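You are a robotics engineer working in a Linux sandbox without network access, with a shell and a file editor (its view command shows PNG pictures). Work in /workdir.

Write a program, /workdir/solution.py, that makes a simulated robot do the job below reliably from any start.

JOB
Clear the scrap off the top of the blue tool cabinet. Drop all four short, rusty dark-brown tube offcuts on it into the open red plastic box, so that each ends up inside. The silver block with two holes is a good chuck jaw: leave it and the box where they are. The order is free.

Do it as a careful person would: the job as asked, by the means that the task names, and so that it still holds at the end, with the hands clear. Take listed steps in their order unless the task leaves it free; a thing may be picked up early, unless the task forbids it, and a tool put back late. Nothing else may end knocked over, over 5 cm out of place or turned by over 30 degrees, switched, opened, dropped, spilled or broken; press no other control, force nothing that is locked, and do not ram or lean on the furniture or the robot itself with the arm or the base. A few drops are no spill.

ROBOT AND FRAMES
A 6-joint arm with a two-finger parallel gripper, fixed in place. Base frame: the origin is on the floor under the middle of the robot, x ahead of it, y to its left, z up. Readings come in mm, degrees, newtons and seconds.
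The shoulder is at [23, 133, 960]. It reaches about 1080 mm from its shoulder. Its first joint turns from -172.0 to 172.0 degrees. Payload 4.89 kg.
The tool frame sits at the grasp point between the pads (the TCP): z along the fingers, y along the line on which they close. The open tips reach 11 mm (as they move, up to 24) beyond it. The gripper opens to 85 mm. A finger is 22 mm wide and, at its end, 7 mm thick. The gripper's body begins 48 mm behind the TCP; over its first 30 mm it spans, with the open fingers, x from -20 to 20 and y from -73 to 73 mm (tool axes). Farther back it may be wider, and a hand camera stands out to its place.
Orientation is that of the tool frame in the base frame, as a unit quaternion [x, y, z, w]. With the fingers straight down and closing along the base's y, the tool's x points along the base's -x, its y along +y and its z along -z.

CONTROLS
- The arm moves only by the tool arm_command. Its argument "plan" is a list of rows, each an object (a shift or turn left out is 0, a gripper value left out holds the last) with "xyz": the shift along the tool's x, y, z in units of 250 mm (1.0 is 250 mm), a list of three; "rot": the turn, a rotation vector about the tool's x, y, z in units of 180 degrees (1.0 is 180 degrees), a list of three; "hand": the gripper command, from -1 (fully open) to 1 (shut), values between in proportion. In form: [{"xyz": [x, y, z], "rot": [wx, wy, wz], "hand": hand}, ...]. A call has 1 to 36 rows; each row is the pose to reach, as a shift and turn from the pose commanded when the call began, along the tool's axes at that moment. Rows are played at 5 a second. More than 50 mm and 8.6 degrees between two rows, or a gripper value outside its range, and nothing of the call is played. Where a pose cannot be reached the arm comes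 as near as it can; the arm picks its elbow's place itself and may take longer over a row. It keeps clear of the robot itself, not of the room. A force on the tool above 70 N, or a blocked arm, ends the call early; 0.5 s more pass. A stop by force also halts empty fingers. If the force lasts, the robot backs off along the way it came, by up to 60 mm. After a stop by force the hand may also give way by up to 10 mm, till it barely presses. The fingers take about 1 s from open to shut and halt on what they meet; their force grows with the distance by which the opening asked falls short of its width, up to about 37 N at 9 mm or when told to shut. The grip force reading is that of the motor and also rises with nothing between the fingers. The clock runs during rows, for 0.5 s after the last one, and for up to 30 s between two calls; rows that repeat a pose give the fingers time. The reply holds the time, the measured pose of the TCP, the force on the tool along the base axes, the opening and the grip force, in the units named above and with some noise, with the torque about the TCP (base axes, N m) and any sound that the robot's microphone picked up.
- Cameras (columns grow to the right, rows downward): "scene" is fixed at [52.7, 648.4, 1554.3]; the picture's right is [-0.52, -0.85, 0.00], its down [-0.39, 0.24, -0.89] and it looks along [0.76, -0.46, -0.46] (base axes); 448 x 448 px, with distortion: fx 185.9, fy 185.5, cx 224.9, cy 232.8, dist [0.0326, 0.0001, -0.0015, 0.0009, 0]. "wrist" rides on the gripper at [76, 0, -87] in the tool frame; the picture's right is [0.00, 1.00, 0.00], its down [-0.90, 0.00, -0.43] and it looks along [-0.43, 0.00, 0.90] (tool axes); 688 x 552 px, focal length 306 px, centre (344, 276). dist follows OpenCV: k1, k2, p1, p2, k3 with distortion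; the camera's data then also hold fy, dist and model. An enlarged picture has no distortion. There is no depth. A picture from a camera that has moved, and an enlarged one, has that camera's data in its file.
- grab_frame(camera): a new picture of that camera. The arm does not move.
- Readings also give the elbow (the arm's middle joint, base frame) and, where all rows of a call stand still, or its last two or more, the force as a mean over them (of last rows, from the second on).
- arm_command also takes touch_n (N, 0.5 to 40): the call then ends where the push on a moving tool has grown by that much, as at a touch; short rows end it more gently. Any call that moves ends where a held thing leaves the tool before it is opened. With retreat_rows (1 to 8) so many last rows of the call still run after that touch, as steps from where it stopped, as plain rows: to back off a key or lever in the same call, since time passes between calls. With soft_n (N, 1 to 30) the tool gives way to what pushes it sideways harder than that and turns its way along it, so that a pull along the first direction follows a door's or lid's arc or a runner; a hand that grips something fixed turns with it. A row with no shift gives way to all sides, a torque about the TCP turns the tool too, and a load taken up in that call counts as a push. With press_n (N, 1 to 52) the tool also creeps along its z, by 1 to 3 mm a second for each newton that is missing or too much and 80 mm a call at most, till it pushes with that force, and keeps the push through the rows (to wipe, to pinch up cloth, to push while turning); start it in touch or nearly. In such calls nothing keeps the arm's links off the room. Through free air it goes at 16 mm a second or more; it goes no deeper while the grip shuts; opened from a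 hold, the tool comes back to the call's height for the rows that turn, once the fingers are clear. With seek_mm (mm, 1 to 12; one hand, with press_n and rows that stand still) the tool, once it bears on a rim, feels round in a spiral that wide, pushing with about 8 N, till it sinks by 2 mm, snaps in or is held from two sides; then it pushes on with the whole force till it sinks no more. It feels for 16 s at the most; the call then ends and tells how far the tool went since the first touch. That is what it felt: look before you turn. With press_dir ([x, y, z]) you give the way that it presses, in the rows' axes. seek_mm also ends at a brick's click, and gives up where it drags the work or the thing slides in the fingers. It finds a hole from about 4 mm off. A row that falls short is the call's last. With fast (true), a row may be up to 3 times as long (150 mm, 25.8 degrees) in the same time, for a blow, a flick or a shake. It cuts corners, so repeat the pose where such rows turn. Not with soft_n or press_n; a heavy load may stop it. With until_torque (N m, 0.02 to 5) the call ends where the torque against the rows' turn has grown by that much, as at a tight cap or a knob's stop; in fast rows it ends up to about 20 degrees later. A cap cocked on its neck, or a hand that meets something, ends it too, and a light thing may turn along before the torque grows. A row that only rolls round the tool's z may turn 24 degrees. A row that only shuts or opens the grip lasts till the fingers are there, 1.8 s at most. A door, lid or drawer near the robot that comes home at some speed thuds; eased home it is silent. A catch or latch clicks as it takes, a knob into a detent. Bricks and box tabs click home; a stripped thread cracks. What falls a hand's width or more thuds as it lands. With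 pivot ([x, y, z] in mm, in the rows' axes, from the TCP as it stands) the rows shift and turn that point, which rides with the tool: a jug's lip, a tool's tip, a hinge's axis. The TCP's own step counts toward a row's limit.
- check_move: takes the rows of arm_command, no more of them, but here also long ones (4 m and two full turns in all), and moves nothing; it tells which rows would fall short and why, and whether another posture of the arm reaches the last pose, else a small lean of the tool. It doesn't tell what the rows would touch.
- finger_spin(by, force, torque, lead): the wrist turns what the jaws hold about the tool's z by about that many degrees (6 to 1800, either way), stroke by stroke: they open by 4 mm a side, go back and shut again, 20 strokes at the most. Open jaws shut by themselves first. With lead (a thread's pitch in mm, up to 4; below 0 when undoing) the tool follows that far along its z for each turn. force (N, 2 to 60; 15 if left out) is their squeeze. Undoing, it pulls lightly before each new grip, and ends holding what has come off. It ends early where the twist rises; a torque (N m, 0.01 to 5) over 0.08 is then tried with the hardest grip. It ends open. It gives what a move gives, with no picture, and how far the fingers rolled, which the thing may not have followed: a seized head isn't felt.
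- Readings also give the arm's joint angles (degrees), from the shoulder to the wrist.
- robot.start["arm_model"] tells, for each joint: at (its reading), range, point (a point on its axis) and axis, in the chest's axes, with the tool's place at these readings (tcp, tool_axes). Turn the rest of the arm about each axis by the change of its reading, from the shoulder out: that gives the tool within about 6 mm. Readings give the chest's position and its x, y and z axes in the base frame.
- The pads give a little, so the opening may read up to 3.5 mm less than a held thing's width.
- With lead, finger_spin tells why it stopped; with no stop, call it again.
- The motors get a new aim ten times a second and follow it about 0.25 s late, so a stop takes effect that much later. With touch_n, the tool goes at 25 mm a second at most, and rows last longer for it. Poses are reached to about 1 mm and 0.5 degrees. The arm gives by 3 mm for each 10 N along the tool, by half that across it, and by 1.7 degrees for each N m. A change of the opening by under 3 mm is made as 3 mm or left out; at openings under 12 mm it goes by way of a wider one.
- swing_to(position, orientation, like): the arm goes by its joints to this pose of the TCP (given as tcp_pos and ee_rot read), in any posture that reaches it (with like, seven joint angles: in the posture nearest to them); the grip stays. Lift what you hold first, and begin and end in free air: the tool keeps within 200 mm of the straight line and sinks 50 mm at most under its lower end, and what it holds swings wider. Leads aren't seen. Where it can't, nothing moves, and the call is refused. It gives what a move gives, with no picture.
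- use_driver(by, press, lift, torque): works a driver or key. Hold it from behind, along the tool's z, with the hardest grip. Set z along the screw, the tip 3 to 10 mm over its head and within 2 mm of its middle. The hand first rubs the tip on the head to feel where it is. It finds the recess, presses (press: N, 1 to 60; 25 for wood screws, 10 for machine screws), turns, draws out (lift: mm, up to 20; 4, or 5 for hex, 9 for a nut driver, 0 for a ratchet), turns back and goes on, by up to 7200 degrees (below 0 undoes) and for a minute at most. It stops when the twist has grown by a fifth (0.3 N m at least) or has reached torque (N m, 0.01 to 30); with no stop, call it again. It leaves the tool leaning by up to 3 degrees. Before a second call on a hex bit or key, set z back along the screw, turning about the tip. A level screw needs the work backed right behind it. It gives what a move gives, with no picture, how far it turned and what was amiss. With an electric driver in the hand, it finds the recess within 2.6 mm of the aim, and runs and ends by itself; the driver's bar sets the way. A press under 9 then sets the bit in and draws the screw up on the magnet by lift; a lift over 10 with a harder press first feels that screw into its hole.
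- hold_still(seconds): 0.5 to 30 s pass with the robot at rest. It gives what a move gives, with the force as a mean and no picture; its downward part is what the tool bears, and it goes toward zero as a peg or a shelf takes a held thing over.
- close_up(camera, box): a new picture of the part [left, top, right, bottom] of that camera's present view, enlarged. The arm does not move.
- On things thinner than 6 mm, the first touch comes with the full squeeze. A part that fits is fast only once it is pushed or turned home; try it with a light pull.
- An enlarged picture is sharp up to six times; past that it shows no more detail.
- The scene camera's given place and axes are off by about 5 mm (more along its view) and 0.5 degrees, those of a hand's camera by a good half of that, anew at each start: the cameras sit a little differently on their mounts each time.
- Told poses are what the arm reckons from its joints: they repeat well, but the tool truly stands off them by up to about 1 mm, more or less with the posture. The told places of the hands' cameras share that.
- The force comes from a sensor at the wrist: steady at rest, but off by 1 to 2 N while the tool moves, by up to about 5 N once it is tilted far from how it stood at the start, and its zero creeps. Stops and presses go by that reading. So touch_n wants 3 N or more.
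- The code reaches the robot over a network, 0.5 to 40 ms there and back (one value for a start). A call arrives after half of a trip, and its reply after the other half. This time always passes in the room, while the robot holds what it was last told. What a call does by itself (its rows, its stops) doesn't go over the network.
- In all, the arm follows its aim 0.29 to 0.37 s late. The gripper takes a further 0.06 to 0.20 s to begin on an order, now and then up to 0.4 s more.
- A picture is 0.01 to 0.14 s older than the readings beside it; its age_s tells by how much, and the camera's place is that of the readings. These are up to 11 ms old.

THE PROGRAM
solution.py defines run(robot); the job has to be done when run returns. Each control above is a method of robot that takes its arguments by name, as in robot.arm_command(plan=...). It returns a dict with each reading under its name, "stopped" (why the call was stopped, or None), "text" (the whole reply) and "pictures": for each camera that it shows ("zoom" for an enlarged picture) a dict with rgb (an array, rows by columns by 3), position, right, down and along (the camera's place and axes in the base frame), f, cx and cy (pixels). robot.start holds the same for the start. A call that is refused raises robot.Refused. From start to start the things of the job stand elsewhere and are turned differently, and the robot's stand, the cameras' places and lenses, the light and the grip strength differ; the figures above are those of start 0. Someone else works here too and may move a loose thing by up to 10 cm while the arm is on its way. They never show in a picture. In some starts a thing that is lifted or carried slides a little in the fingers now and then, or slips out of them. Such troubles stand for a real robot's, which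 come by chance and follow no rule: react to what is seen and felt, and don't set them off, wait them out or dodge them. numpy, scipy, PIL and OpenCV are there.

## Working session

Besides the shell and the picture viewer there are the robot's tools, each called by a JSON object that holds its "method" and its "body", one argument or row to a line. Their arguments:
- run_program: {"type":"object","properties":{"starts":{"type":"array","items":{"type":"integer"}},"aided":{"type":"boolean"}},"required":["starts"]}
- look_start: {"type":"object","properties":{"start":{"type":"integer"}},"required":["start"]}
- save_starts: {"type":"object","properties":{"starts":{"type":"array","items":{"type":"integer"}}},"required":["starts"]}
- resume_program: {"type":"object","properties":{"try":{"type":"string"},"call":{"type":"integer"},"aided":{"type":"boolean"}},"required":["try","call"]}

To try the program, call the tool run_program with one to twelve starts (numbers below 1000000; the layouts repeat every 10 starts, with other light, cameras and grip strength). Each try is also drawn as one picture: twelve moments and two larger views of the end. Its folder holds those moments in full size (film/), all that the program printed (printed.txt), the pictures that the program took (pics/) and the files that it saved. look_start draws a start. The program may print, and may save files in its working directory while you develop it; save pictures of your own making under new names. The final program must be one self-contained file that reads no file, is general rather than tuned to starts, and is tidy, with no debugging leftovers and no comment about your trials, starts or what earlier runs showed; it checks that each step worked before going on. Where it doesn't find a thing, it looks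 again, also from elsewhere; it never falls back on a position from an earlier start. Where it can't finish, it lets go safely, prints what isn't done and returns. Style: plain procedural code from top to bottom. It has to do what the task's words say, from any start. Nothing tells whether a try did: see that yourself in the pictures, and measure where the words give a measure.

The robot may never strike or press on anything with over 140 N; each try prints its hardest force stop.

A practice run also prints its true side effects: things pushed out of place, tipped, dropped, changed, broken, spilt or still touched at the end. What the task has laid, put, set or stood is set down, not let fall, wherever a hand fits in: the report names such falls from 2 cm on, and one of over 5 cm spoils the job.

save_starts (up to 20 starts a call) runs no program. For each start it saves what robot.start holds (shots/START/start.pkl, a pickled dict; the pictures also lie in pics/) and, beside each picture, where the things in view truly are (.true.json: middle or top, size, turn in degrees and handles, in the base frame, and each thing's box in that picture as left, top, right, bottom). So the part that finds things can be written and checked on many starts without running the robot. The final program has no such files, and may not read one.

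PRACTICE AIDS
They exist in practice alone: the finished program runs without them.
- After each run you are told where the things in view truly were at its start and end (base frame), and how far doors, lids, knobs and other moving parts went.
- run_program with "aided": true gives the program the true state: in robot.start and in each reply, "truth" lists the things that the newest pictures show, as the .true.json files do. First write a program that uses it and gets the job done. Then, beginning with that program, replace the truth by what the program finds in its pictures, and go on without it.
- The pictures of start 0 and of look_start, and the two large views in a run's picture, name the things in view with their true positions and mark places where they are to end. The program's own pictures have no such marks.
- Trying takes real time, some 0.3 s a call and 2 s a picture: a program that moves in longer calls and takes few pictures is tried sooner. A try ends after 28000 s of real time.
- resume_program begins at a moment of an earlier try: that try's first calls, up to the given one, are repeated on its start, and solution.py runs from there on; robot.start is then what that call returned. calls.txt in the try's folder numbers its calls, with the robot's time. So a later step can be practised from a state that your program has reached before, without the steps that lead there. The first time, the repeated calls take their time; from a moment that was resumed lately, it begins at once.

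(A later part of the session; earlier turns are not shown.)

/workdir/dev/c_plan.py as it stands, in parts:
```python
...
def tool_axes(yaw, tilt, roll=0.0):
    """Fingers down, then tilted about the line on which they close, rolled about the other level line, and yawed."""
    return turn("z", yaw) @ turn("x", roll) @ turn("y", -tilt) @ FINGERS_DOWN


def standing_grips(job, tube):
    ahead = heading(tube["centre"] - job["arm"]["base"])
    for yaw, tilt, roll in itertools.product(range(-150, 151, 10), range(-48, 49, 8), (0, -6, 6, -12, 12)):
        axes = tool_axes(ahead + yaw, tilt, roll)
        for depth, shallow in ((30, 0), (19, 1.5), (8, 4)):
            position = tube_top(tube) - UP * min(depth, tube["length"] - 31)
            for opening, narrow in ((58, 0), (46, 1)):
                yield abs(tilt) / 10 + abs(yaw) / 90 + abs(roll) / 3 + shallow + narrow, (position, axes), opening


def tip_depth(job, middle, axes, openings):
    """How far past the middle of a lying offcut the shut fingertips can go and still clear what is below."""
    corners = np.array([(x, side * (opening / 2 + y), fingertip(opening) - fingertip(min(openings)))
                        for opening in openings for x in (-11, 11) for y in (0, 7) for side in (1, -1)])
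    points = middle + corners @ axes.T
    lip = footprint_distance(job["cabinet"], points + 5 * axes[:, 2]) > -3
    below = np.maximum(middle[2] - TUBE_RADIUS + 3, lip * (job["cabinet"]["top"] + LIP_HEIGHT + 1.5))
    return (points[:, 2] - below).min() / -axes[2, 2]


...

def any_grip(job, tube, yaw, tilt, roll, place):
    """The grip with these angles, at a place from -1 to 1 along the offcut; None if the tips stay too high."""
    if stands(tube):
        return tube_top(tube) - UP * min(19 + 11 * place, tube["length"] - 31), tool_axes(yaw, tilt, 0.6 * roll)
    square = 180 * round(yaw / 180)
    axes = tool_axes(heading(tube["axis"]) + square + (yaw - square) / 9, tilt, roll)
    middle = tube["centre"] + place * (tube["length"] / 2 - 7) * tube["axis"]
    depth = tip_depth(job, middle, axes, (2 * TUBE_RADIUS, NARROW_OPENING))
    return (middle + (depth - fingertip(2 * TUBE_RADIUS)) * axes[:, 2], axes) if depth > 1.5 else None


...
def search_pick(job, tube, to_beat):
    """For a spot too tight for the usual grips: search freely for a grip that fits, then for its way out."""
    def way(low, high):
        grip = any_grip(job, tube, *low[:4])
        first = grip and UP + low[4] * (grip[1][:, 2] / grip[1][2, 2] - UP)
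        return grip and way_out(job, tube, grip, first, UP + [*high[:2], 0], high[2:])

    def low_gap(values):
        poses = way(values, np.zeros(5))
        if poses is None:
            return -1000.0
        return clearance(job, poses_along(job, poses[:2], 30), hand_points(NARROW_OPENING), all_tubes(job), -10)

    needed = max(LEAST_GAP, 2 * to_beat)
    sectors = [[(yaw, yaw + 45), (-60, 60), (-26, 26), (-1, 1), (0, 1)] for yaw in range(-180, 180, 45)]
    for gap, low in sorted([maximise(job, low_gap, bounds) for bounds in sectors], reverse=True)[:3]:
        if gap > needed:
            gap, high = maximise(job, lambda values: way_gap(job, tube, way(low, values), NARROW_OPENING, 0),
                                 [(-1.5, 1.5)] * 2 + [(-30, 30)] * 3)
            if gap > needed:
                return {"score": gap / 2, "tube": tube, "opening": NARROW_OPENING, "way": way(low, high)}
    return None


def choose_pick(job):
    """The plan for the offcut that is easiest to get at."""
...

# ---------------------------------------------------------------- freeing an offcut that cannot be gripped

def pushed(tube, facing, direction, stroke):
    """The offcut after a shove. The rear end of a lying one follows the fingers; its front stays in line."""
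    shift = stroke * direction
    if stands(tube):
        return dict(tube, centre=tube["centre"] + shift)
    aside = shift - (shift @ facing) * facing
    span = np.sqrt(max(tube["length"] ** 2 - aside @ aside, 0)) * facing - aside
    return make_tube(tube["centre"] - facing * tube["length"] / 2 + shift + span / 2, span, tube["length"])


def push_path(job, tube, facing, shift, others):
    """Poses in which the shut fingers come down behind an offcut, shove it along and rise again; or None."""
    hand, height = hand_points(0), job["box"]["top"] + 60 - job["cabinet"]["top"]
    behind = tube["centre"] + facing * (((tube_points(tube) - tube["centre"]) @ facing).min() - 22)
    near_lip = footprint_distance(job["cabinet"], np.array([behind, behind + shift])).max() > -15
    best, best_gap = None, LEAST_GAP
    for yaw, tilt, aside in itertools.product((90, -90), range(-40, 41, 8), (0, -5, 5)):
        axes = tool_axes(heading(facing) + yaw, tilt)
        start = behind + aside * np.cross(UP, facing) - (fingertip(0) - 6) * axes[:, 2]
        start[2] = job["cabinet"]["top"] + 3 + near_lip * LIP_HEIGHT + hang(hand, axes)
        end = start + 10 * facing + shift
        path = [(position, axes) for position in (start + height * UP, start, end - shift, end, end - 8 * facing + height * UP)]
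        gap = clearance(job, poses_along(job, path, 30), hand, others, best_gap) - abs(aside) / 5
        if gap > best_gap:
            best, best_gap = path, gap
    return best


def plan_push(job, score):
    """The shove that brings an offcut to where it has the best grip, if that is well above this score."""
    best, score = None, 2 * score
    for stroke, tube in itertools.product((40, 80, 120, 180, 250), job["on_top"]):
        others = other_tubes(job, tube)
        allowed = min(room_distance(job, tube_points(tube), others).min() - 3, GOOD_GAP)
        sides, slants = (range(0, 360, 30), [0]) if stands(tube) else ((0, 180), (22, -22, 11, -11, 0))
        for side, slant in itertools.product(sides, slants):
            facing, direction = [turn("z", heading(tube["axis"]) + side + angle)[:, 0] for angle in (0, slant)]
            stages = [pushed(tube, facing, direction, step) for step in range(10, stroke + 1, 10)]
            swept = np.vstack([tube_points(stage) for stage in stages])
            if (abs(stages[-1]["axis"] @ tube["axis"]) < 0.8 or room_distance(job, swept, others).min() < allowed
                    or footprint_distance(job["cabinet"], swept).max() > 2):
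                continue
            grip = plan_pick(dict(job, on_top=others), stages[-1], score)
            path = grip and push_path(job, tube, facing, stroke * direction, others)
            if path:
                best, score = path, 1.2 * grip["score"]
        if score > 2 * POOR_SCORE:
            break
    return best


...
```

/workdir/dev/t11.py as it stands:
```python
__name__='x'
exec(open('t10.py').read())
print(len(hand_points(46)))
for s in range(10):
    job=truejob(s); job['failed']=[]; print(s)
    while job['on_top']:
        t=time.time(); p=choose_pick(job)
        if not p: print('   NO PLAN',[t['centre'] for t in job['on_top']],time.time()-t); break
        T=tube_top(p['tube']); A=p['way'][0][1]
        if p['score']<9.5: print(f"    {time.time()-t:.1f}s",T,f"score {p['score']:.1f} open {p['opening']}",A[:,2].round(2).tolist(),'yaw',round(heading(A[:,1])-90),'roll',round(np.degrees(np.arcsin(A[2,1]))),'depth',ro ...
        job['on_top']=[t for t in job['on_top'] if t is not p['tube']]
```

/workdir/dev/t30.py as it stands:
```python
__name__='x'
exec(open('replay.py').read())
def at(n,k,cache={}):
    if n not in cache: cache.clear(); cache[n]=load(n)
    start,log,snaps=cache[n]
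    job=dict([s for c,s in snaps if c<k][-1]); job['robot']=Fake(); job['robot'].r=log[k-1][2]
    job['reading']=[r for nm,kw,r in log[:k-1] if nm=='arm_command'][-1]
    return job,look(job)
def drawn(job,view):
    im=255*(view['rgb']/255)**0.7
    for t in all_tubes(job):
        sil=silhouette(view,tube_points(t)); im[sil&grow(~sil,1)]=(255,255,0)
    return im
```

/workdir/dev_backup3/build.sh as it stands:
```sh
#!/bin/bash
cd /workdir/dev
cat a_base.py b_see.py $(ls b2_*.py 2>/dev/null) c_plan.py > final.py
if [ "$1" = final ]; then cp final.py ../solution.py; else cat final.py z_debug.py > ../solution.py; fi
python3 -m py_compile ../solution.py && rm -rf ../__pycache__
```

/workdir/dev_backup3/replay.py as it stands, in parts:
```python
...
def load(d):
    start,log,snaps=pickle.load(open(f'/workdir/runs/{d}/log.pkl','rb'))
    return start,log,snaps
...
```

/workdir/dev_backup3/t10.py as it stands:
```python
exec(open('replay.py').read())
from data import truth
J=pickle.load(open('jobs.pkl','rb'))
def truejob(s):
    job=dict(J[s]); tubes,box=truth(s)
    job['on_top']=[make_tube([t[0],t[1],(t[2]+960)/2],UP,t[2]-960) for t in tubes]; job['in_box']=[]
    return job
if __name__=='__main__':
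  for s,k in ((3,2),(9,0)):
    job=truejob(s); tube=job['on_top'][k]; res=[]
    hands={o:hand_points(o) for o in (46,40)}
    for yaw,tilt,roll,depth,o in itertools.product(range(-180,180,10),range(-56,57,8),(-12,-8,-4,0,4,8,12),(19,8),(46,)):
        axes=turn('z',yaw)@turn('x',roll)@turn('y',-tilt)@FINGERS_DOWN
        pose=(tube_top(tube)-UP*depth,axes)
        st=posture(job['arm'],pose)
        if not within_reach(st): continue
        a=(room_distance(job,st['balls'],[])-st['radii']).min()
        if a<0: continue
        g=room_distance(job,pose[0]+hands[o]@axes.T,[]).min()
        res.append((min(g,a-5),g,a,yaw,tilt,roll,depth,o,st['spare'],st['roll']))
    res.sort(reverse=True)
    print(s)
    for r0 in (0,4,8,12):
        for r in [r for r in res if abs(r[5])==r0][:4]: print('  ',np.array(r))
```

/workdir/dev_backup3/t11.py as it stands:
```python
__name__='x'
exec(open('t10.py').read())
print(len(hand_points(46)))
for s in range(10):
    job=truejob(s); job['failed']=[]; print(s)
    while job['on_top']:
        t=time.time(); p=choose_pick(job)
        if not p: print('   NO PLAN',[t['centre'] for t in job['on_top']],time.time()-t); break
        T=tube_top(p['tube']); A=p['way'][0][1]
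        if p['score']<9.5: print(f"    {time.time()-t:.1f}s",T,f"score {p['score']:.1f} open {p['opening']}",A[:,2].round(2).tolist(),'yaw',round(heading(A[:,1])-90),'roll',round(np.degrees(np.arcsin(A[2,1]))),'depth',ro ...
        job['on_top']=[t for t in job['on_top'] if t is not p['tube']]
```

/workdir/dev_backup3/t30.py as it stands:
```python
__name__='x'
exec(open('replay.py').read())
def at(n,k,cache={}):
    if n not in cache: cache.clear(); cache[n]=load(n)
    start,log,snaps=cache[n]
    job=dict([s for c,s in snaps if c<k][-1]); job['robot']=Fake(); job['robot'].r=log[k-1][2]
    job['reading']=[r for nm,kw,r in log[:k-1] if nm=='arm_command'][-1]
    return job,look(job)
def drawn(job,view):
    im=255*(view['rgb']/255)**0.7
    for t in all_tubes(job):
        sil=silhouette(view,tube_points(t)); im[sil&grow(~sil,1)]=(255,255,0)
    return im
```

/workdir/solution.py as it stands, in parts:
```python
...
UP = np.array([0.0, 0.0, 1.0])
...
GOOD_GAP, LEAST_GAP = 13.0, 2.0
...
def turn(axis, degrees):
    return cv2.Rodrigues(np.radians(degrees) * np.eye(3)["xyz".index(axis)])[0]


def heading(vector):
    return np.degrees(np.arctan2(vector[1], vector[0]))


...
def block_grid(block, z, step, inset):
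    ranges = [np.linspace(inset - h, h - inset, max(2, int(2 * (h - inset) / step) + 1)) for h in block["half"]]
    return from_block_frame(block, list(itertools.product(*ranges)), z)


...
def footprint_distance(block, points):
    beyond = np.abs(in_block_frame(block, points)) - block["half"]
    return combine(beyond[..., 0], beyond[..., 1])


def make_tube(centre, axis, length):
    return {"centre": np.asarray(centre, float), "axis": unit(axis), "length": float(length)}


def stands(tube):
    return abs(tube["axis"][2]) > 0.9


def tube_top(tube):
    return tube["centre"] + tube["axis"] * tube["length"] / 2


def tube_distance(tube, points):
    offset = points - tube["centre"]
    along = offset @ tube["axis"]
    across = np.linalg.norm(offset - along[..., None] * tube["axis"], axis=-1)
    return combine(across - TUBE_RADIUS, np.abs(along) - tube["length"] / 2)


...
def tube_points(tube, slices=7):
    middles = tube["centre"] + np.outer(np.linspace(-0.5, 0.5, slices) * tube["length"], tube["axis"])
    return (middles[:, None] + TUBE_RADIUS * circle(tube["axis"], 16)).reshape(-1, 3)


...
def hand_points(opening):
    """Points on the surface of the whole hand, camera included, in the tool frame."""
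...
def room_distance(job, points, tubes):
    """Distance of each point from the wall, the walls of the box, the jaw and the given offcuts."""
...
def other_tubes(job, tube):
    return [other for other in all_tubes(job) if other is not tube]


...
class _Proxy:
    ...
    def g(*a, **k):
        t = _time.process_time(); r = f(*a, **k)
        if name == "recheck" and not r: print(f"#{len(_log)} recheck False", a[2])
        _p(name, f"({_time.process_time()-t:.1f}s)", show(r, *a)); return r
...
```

```bash
cd /workdir/dev; cp final_v022.py ../solution.py; grep -E "^(take_stock|plan_push)|touch" /workdir/runs/027_start2002/log.txt | sed 's/| in.*| cab [^|]*box/box/; s/stopped in row \([0-9]*\).*/STOP \1/' | cut -c1-170 | tail -24 | head -9
cat > t40.py <<'EOF'
exec(open('t30.py').read())
import os
for d in sorted(glob.glob('/workdir/runs/027*')):
    n=os.path.basename(d); start,log,snaps=load(n)
    for k,(nm,kw,r) in enumerate(log,1):
        if nm=='arm_command' and r['stopped'] and 'left the tool' in r['stopped']:
            job=dict([s for c,s in snaps if c<k][-1]); g=[x for a,b,x in log[:k-1] if a=='arm_command' and len(b['plan'])==3 and b['plan'][0].get('hand')==1.0][-1]
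            p0=np.array(g['tcp_pos']); tube=min(job['on_top'],key=lambda t:np.linalg.norm((t['centre']-p0)[:2]))
            pr=[x for a,b,x in log[:k-1] if a=='arm_command'][-1]; P=np.array(pr['tcp_pos']); A=Rotation.from_quat(pr['ee_rot']).as_matrix()
            path=[P+A@np.array(row['xyz'])*250 for row in kw['plan']]; path=[q for q in path if q[2]>p0[2]+40]
            gap=min(room_distance(job,tube_points(tube)+q-p0,other_tubes(job,tube)).min() for q in path)
            print(n[9:],k,'S' if stands(tube) else 'L',round(tube['length']),'grip',g['grasp_force'],'least gap of load',round(gap),r['stopped'][:18],r.get('sound',''),r['force'])
EOF
python3 t40.py
```

```text
take_stock (0.8s) top S[669.7 -63.7 992.2]L60 box [ 625.  -279.4   89.9  198.9  148.5 1131.6] jaw [613.6  39.9]
take_stock (0.7s) top S[669.7 -63.7 992.2]L60 box [ 625.  -279.4   89.9  198.9  148.5 1131.6] jaw [613.6  39.9]
plan_push (43.8s) (array([632.7, -51.5, 991.1]), array([762.7, -51.5, 991.1]))
  #84 t=260.9 rows=11 touch tcp=[634.7, -51.3, 993.8] w=0.0 g=24.7 f=[0.4, 1.4, 2.6] STOP 8
take_stock (0.9s) top S[673.9 -63.7 991.7]L59 box [ 625.  -279.4   89.9  198.9  148.5 1131.6] jaw [613.6  39.6]
take_stock (0.7s) top S[673.9 -63.7 991.7]L59 box [ 625.  -279.4   89.9  198.9  148.5 1131.6] jaw [613.6  39.6]
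plan_push (34.6s) (array([636.9, -51.5, 991.1]), array([766.9, -51.5, 991.1]))
  #93 t=319.2 rows=11 touch tcp=[638.8, -50.9, 991.5] w=0.0 g=25.5 f=[0.6, 1.1, -0.8] STOP 8
take_stock (0.9s) top S[678.9 -63.3 993.1]L62 box [ 625.  -279.4   89.9  198.9  148.5 1131.6] jaw [613.9  39.6]
2000 42 S 74 grip 32.2 least gap of load 45 stopped in row 5:   [-0.2, -0.6, -0.1]
2000 55 S 55 grip 31.5 least gap of load 44 stopped in row 7:   [-1.1, 0.3, -0.7]
2000 68 S 73 grip 31.7 least gap of load 58 stopped in row 5:   [0.3, -0.1, -0.5]
2000 114 L 58 grip 31.6 least gap of load 33 stopped in row 8:   [0.1, 0.7, -0.6]
2000 128 L 58 grip 32.3 least gap of load 27 stopped in row 6:   [-1.0, 0.0, -1.8]
2000 142 L 58 grip 32.0 least gap of load 13 stopped in row 7:   [-0.3, 0.2, -1.7]
2001 13 S 59 grip 25.1 least gap of load 53 stopped in row 7:   [0.0, -0.4, 0.4]
2001 32 S 75 grip 25.1 least gap of load 52 stopped in row 12:  [-0.5, -0.2, 0.2]
2001 108 L 60 grip 25.1 least gap of load 12 stopped in row 6:   [-1.0, -0.5, 0.5]
2002 13 S 51 grip 33.2 least gap of load 51 stopped in row 13:  [-0.4, 0.5, -0.6]
2002 74 S 60 grip 32.9 least gap of load 17 stopped in row 14:  [-0.4, 0.4, -0.5]
2007 45 S 75 grip 29.7 least gap of load 65 stopped in row 13:  [0.7, -0.4, 0.2]
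```

View /workdir/runs/027_start2002/film/11_589s.png

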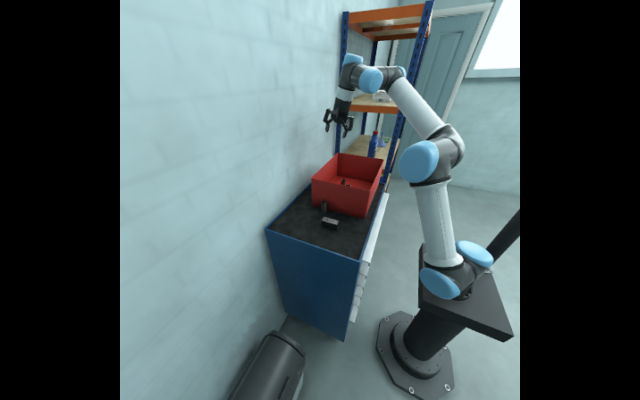

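```bash
cd /workdir/dev; python3 - <<'EOF'
s=open('c_plan.py').read()
a=s.index('def standing_grips'); b=s.index('def tip_depth')
s=s[:a]+'''def standing_grip(tube, yaw, tilt, roll, depth, back):
    """The grip this far below the offcut's top; drawn back, a tilted hand holds it nearer to the fingertips."""
    aside = back * np.sin(np.radians(tilt)) * turn("z", yaw)[:, 0]
    return tube_top(tube) - UP * min(depth, tube["length"] - 31) - aside, tool_axes(yaw, tilt, roll)


def standing_grips(job, tube):
    ahead = heading(tube["centre"] - job["arm"]["base"])
    for yaw, tilt, roll in itertools.product(range(-150, 151, 10), range(-48, 49, 8), (0, -6, 6, -12, 12)):
        for (depth, shallow), back in itertools.product(((30, 0), (19, 1.5), (8, 4)), (0, 20) if abs(tilt) > 20 else (0,)):
            grip = standing_grip(tube, ahead + yaw, tilt, roll, depth, back)
            for opening, narrow in ((58, 0), (46, 1)):
                yield abs(tilt) / 10 + abs(yaw) / 90 + abs(roll) / 3 + shallow + narrow + back / 8, grip, opening


'''+s[b:]
s=s.replace('''def any_grip(job, tube, yaw, tilt, roll, place):''','''def any_grip(job, tube, yaw, tilt, roll, place, back):''')
s=s.replace('''        return tube_top(tube) - UP * min(19 + 11 * place, tube["length"] - 31), tool_axes(yaw, tilt, 0.6 * roll)
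''','''        return standing_grip(tube, yaw, tilt, 0.6 * roll, 19 + 11 * place, back)
''')
s=s.replace('''        grip = any_grip(job, tube, *low[:4])
        first = grip and UP + low[4] * (''','''        grip = any_grip(job, tube, *low[:5])
        first = grip and UP + low[5] * (''')
s=s.replace('(-26, 26), (-1, 1), (0, 1)] for yaw','(-26, 26), (-1, 1), (0, 20), (0, 1)] for yaw')
s=s.replace('''    best, best_gap = None, LEAST_GAP
    for yaw, tilt, aside in itertools.product((90, -90), range(-40, 41, 8), (0, -5, 5)):
        axes = tool_axes(heading(facing) + yaw, tilt)
''','''    tips_first = 32 if stands(tube) else 0
    best, best_gap = None, LEAST_GAP
    for side, tilt, aside in itertools.product((1, -1), range(-40, 41, 8), (0, -5, 5)):
        axes = tool_axes(heading(facing) + 90 * side, tilt, -tips_first * side)
''')
open('c_plan.py','w').write(s)
EOF
./build.sh; cp final_v022.py ../solution.py
cat > t41.py <<'EOF'
# standing offcuts that touch the box, the jaw or the lip, in all layouts
__name__='x'
exec(open('t10.py').read())
start,log,snaps=load('027_start2002'); job=dict([s for c,s in snaps if c<83][-1]); job['failed']=[]
t=time.time(); p=choose_pick(job); print('2002:',p and (round(p['score'],1),p['way'][0][0],p['way'][0][1][:,2].round(2).tolist(),p['opening']),round(time.time()-t))
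T=job['on_top'][0]; path=push_path(job,T,np.array([1.,0,0]),np.array([130.,0,0]),[]); print('push',path and (path[1][0],path[1][1][:,2].round(2).tolist(),round(tube_distance(T,path[1][0]+hand_points(0)@path[1][1].T).min())))
rng=np.random.default_rng(0)
for s in range(10):
    job=truejob(s); job['failed']=[]; out=[]
    spots=block_grid(job['cabinet'],0,3,16); d=footprint_distance(job['box'],spots)
    spots=spots[(np.abs(d-16.5)<1)&(footprint_distance(job['jaw'],spots)>16)&(spots[:,1]>job['box']['centre'][1]+100)]
    for q in spots[rng.choice(len(spots),3)]:
        L=rng.choice([50,58,74,90]); job['on_top']=[make_tube([q[0],q[1],job['cabinet']['top']+L/2],UP,L)]
        t=time.time(); p=choose_pick(job); out.append(f"{q[:2].round().tolist()} L{L} {p and round(p['score'],1)} {time.time()-t:.0f}s")
    print(s,*out,sep=' | ')
EOF
time python3 t41.py; python3 t11.py | tr -s ' ' | cut -c1-120 | grep -v '^[0-9]*$'; grep -n "" /workdir/runs/027_start2002/calls.txt | sed -n 78,84p | cut -c1-100
```

```text
2002: (np.float64(2.5), array([669.1, -55.6, 993. ]), [0.03, -0.41, -0.91], 58) 13
push None
0 | [670.0, -30.0] L58 3.1 9s | [764.0, -30.0] L58 3.0 6s | [818.0, -30.0] L50 3.2 5s
1 | [657.0, -16.0] L90 8.0 6s | [648.0, -31.0] L74 6.5 12s | [796.0, -13.0] L90 3.8 7s
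2 | [736.0, -64.0] L74 2.6 9s | [682.0, -64.0] L74 2.6 9s | [487.0, -64.0] L74 3.9 37s
3 | [791.0, -22.0] L90 3.4 7s | [632.0, -23.0] L74 3.0 15s | [915.0, -25.0] L50 2.7 24s
4 | [468.0, -75.0] L50 7.8 5s | [552.0, -66.0] L90 3.2 9s | [712.0, -66.0] L74 2.6 10s
5 | [591.0, -15.0] L90 7.9 8s | [582.0, -109.0] L50 2.9 7s | [582.0, -118.0] L74 2.7 6s
6 | [603.0, -26.0] L58 6.0 17s | [646.0, -26.0] L58 2.5 8s | [679.0, -26.0] L50 2.2 7s
7 | [663.0, -227.0] L74 3.1 9s | [663.0, -215.0] L74 3.1 9s | [663.0, -227.0] L74 3.1 8s
8 | [590.0, -134.0] L58 3.1 7s | [717.0, -128.0] L58 3.1 4s | [789.0, -125.0] L90 3.3 8s
9 | [684.0, -36.0] L74 3.2 6s | [732.0, -33.0] L90 3.3 7s | [524.0, -45.0] L74 3.7 8s
 0.7s [ 959. 27. 1050.] score 9.0 open 58 [0.4, 0.08, -0.91] yaw 12 roll 0 depth 30 [ 869.8 26.7 1255.8] [0.4, 0.08, -0.
 1.0s [ 553. -51. 1018.] score 8.4 open 58 [0.03, -0.41, -0.91] yaw -86 roll 0 depth 27 [ 553. -51. 1225.4] [0.03, -0.41
 1.0s [ 690. -4. 1050.] score 9.0 open 58 [0.07, -0.4, -0.91] yaw -80 roll 0 depth 19 [ 690. -4. 1263.9] [0.07, -0.4, -0
 2.5s [ 885. -228. 1010.] score 5.5 open 46 [0.16, -0.23, -0.96] yaw -55 roll 0 depth 19 [ 885. -228. 1225.7] [0.34, -0.
78:78 210.8 s grab_frame
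79:79 213.6 s arm_command
80:80 213.6 s grab_frame
81:81 218.3 s arm_command
82:82 218.3 s grab_frame
83:83 250.7 s arm_command
84:84 260.9 s arm_command
real	5m2.038s
user	5m1.151s
sys	0m0.121s
```

```bash
cd /workdir/dev; python3 - <<'EOF'
s=open('c_plan.py').read()
s=s.replace('''    tips_first = 32 if stands(tube) else 0
    best, best_gap = None, LEAST_GAP
    for side, tilt, aside in itertools.product((1, -1), range(-40, 41, 8), (0, -5, 5)):
        axes = tool_axes(heading(facing) + 90 * side, tilt, -tips_first * side)
''','''    best, best_gap = None, LEAST_GAP
    for yaw, tilt, aside in itertools.product((90, -90), range(-40, 41, 8), (0, -5, 5)):
        axes = tool_axes(heading(facing) + yaw, tilt)
''')
s=s.replace('''    """The offcut after a shove. The rear end of a lying one follows the fingers; its front stays in line."""
    shift = stroke * direction
    if stands(tube):
        return dict(tube, centre=tube["centre"] + shift)
''','''    """The offcut after a shove: its rear end follows the fingers, its front stays in line."""
    shift = stroke * direction
''')
s=s.replace("freeing an offcut that cannot be gripped","freeing a lying offcut that cannot be gripped")
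s=s.replace('''    for stroke, tube in itertools.product((40, 80, 120, 180, 250), job["on_top"]):
''','''    for stroke, tube in itertools.product((40, 80, 120, 180, 250), [tube for tube in job["on_top"] if not stands(tube)]):
''')
s=s.replace('''        sides, slants = (range(0, 360, 30), [0]) if stands(tube) else ((0, 180), (22, -22, 11, -11, 0))
        for side, slant in itertools.product(sides, slants):
''','''        for side, slant in itertools.product((0, 180), (22, -22, 11, -11, 0)):
''')
open('c_plan.py','w').write(s)
EOF
./build.sh; cat x_resume.py; cat final.py x_resume.py z_debug.py > ../solution.py
```

```text
_MODEL = {'at': [-73.95, -14.07, 0.0, 69.86, 55.77, 89.99, -73.94], 'range': [[-170.0, 170.0], [-95.0, 112.0], [0.0, 0.0], [2.0, 164.0], [-66.0, 273.0], [-170.0, 170.0], [-175.0, 175.0]], 'point': [[60.0, 0.0, 0.0], [192.6, 38.2, 0.0], [192.6, 38.2, 0.0], [38.2, 101.2, 412.3], [127.8, -210.3, 632.6], [249.8, -175.2, 632.6], [277.5, -271.3, 532.6]], 'axis': [[0.0, 0.0, 1.0], [0.961, 0.2765, 0.0], [0.0, 0.0, 0.0], [0.961, 0.2765, 0.0], [-0.961, -0.2765, 0.0], [-0.2765, 0.961, 0.0004], [0.0001, 0.0004, -1.0]], 'slides': [False, False, False, False, False, False, False], 'tcp': [277.5, -271.2, 390.6], 'tool_axes': [[-1.0, 0.0003, -0.0001], [0.0003, 1.0, 0.0004], [0.0001, 0.0004, -1.0]]}
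_geometry = arm_geometry
def arm_geometry(start):
    return _geometry(dict(start, **{"arm_model": _MODEL, "chest position": [0.0, 0.1, 959.9]}))
_survey1 = first_survey
def first_survey(job):
    job["lifted"] = 1
    job["reading"] = dict(job["robot"].hold_still(seconds=0.5), pictures=job["robot"].grab_frame(camera="wrist")["pictures"])
    return _survey1(job)
```

```bash
cd /workdir/dev; python3 - <<'EOF'
import pickle,re
start,log,snaps=pickle.load(open('/workdir/runs/027_start2002/log.pkl','rb'))
s=open('x_resume.py').read()
s=re.sub(r'_MODEL = .*',lambda m:'_MODEL = '+repr(start['arm_model']),s); s=re.sub(r'"chest position": \[.*?\]','"chest position": '+repr(list(start['chest position'])),s)
open('x_resume.py','w').write(s)
EOF
cat final.py x_resume.py z_debug.py > ../solution.py; python3 -m py_compile ../solution.py; rm -rf ../__pycache__
```

```text
(no output)
```

{"method": "resume_program", "body": {
  "try": "027_start2002",
  "call": 82
}}

```text
start 2002: the program ran to its end; ended at 323 s after 42 calls; force stops 0; side effects: none; picture: runs/028_start2002/film.png
truly, at the start (base frame, mm): rusty offcut middle [750.0, 137.0, 985.0], turned 172.0 degrees; scrap box middle [625.0, -280.0, 1045.0], turned 0.0 degrees; rusty offcut middle [597.0, 88.0, 989.0], turned 22.0 degrees; rusty offcut middle [834.0, -46.0, 1005.0], turned -90.0 degrees; rusty offcut middle [577.0, 159.0, 997.0], turned 73.0 degrees; soft chuck jaw middle [615.0, 40.0, 980.0], turned 0.0 degrees
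truly, at the end (base frame, mm): rusty offcut middle [664.0, -188.0, 989.0], turned 82.0 degrees; scrap box middle [625.0, -280.0, 1045.0], turned 0.0 degrees; rusty offcut middle [639.0, -369.0, 979.0], turned -59.0 degrees; rusty offcut middle [613.0, -215.0, 1009.0], turned -90.0 degrees; rusty offcut middle [664.0, -292.0, 1001.0], turned 73.0 degrees
truly, parts that move: top tool cabinet drawer slides from 0 (shut) to 375 (open) mm: 0 at the start, 0 to 0 on the way, 0 at the end; second tool cabinet drawer slides from 0 (shut) to 375 (open) mm: 0 at the start, 0 to 0 on the way, 0 at the end; third tool cabinet drawer slides from 0 (shut) to 375 (open) mm: 0 at the start, 0 to 0 on the way, 0 at the end; fourth tool cabinet drawer slides from 0 (shut) to 375 (open) mm: 0 at the start, 0 to 0 on the way, 0 at the end
#15 [668.4, -37.8, 1118.5] w=0.0  the held thing left the too
Done: all 4 offcuts are in the box.
```

```bash
cd /workdir/dev; cat > t42.py <<'EOF'
import glob,re,os,numpy as np
S=[]
for d in sorted(glob.glob('/workdir/runs/0*')):
    if not os.path.exists(d+'/log.txt') or int(os.path.basename(d)[:3])<12: continue
    for blk in open(d+'/log.txt').read().split('choose_pick')[1:]:
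        m=re.match(r' \(.*?\) S',blk); p=re.search(r'plan_drop \S+ \d \[(.*?)\].*\n.*\n.*grab_frame\n.*touch tcp=\[(.*?)\] w=(\S+)',blk)
        if m and p and float(p[3])>15: S.append(float(p[2].split(',')[2])-float(p[1].split()[2]))
S=np.array(S); print(len(S),np.histogram(S,[-20,-5,3,6,10,15,20,30,40,50,70])[0])
EOF
python3 t42.py
cat > x_tips.py <<'EOF'


# practice only: take every standing offcut with the fingertip grip
def standing_grips(job, tube):
    ahead = heading(tube["centre"] - job["arm"]["base"])
    for yaw, tilt, depth in itertools.product(range(-150, 151, 10), (24, 32, -24), (30, 19)):
        yield abs(yaw) / 90 + (depth < 30) + (tilt != 24), standing_grip(tube, ahead + yaw, tilt, 0, depth, 20), 58
EOF
cat final.py x_tips.py z_debug.py > ../solution.py; python3 -m py_compile ../solution.py; rm -rf ../__pycache__
```

```text
181 [  0 164  12   2   0   0   0   1   2   0]
```

{"method": "run_program", "body": {
  "starts": [2004,2005,2006,2008]
}}

```text
start 2004: the program ran to its end; ended at 214 s after 74 calls; force stops 0; side effects: none; picture: runs/029_start2004/film.png
truly, at the start (base frame, mm): rusty offcut middle [753.0, -43.0, 985.0], turned -91.0 degrees; scrap box middle [632.0, -282.0, 1045.0], turned 180.0 degrees; rusty offcut middle [553.0, -51.0, 989.0], turned 175.0 degrees; rusty offcut middle [811.0, -11.0, 1005.0], turned -161.0 degrees; rusty offcut middle [509.0, 18.0, 997.0], turned -110.0 degrees
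truly, at the end (base frame, mm): rusty offcut middle [557.0, -301.0, 989.0], turned -155.0 degrees; scrap box middle [632.0, -282.0, 1045.0], turned 180.0 degrees; rusty offcut middle [667.0, -408.0, 993.0], turned 140.0 degrees; rusty offcut middle [736.0, -215.0, 1009.0], turned -127.0 degrees; rusty offcut middle [654.0, -160.0, 1001.0], turned -81.0 degrees; soft chuck jaw middle [586.0, 40.0, 980.0], turned 0.0 degrees; top tool cabinet drawer middle [561.0, -150.0, 872.0], slid to 0.0 (shut 0.0, open 375.0)
truly, parts that move: top tool cabinet drawer slides from 0 (shut) to 375 (open) mm: 0 at the start, 0 to 0 on the way, 0 at the end; second tool cabinet drawer slides from 0 (shut) to 375 (open) mm: 0 at the start, 0 to 0 on the way, 0 at the end; third tool cabinet drawer slides from 0 (shut) to 375 (open) mm: 0 at the start, 0 to 0 on the way, 0 at the end; fourth tool cabinet drawer slides from 0 (shut) to 375 (open) mm: 0 at the start, 0 to 0 on the way, 0 at the end
Done: all 4 offcuts are in the box.

start 2005: the program ran to its end; ended at 208 s after 74 calls; force stops 0; side effects: none; picture: runs/029_start2005/film.png
truly, at the start (base frame, mm): rusty offcut middle [797.0, 187.0, 985.0], turned -66.0 degrees; scrap box middle [747.0, -230.0, 1045.0], turned 0.0 degrees; rusty offcut middle [544.0, 163.0, 989.0], turned -117.0 degrees; rusty offcut middle [717.0, 143.0, 1005.0], turned -119.0 degrees; rusty offcut middle [621.0, 50.0, 997.0], turned 3.0 degrees
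truly, at the end (base frame, mm): rusty offcut middle [810.0, -139.0, 989.0], turned -65.0 degrees; scrap box middle [747.0, -230.0, 1045.0], turned 0.0 degrees; rusty offcut middle [740.0, -184.0, 993.0], turned -87.0 degrees; rusty offcut middle [765.0, -263.0, 1009.0], turned -149.0 degrees; rusty offcut middle [738.0, -104.0, 1001.0], turned 64.0 degrees; soft chuck jaw middle [737.0, 90.0, 980.0], turned 0.0 degrees; top tool cabinet drawer middle [611.0, -100.0, 872.0], slid to 0.0 (shut 0.0, open 375.0)
truly, parts that move: top tool cabinet drawer slides from 0 (shut) to 375 (open) mm: 0 at the start, 0 to 0 on the way, 0 at the end; second tool cabinet drawer slides from 0 (shut) to 375 (open) mm: 0 at the start, 0 to 0 on the way, 0 at the end; third tool cabinet drawer slides from 0 (shut) to 375 (open) mm: 0 at the start, 0 to 0 on the way, 0 at the end; fourth tool cabinet drawer slides from 0 (shut) to 375 (open) mm: 0 at the start, 0 to 0 on the way, 0 at the end
Done: all 4 offcuts are in the box.

start 2006: the program ran to its end; ended at 201 s after 74 calls; force stops 0; side effects: none; picture: runs/029_start2006/film.png
truly, at the start (base frame, mm): rusty offcut middle [797.0, 150.0, 985.0], turned 16.0 degrees; scrap box middle [753.0, -241.0, 1045.0], turned -180.0 degrees; rusty offcut middle [546.0, -105.0, 989.0], turned 45.0 degrees; rusty offcut middle [690.0, -4.0, 1005.0], turned -175.0 degrees; rusty offcut middle [526.0, -17.0, 997.0], turned 31.0 degrees
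truly, at the end (base frame, mm): rusty offcut middle [772.0, -300.0, 989.0], turned 76.0 degrees; scrap box middle [753.0, -241.0, 1045.0], turned -180.0 degrees; rusty offcut middle [742.0, -113.0, 993.0], turned 106.0 degrees; rusty offcut middle [713.0, -366.0, 1009.0], turned -175.0 degrees; rusty offcut middle [772.0, -222.0, 1001.0], turned 62.0 degrees
truly, parts that move: top tool cabinet drawer slides from 0 (shut) to 375 (open) mm: 0 at the start, 0 to 0 on the way, 0 at the end; second tool cabinet drawer slides from 0 (shut) to 375 (open) mm: 0 at the start, 0 to 0 on the way, 0 at the end; third tool cabinet drawer slides from 0 (shut) to 375 (open) mm: 0 at the start, 0 to 0 on the way, 0 at the end; fourth tool cabinet drawer slides from 0 (shut) to 375 (open) mm: 0 at the start, 0 to 0 on the way, 0 at the end
Done: all 4 offcuts are in the box.

start 2008: the program ran to its end; ended at 211 s after 74 calls; force stops 0; side effects: none; picture: runs/029_start2008/film.png
truly, at the start (base frame, mm): rusty offcut middle [780.0, -88.0, 985.0], turned -26.0 degrees; scrap box middle [705.0, -293.0, 1045.0], turned -87.0 degrees; rusty offcut middle [625.0, 74.0, 989.0], turned -156.0 degrees; rusty offcut middle [891.0, -27.0, 1005.0], turned -49.0 degrees; rusty offcut middle [626.0, -2.0, 997.0], turned -63.0 degrees
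truly, at the end (base frame, mm): rusty offcut middle [637.0, -371.0, 989.0], turned -86.0 degrees; scrap box middle [705.0, -293.0, 1045.0], turned -87.0 degrees; rusty offcut middle [672.0, -276.0, 993.0], turned -126.0 degrees; rusty offcut middle [777.0, -250.0, 1009.0], turned -50.0 degrees; rusty offcut middle [694.0, -220.0, 1001.0], turned -33.0 degrees
truly, parts that move: top tool cabinet drawer slides from 0 (shut) to 375 (open) mm: 0 at the start, 0 to 0 on the way, 0 at the end; second tool cabinet drawer slides from 0 (shut) to 375 (open) mm: 0 at the start, 0 to 0 on the way, 0 at the end; third tool cabinet drawer slides from 0 (shut) to 375 (open) mm: 0 at the start, 0 to 0 on the way, 0 at the end; fourth tool cabinet drawer slides from 0 (shut) to 375 (open) mm: 0 at the start, 0 to 0 on the way, 0 at the end
Done: all 4 offcuts are in the box.
```

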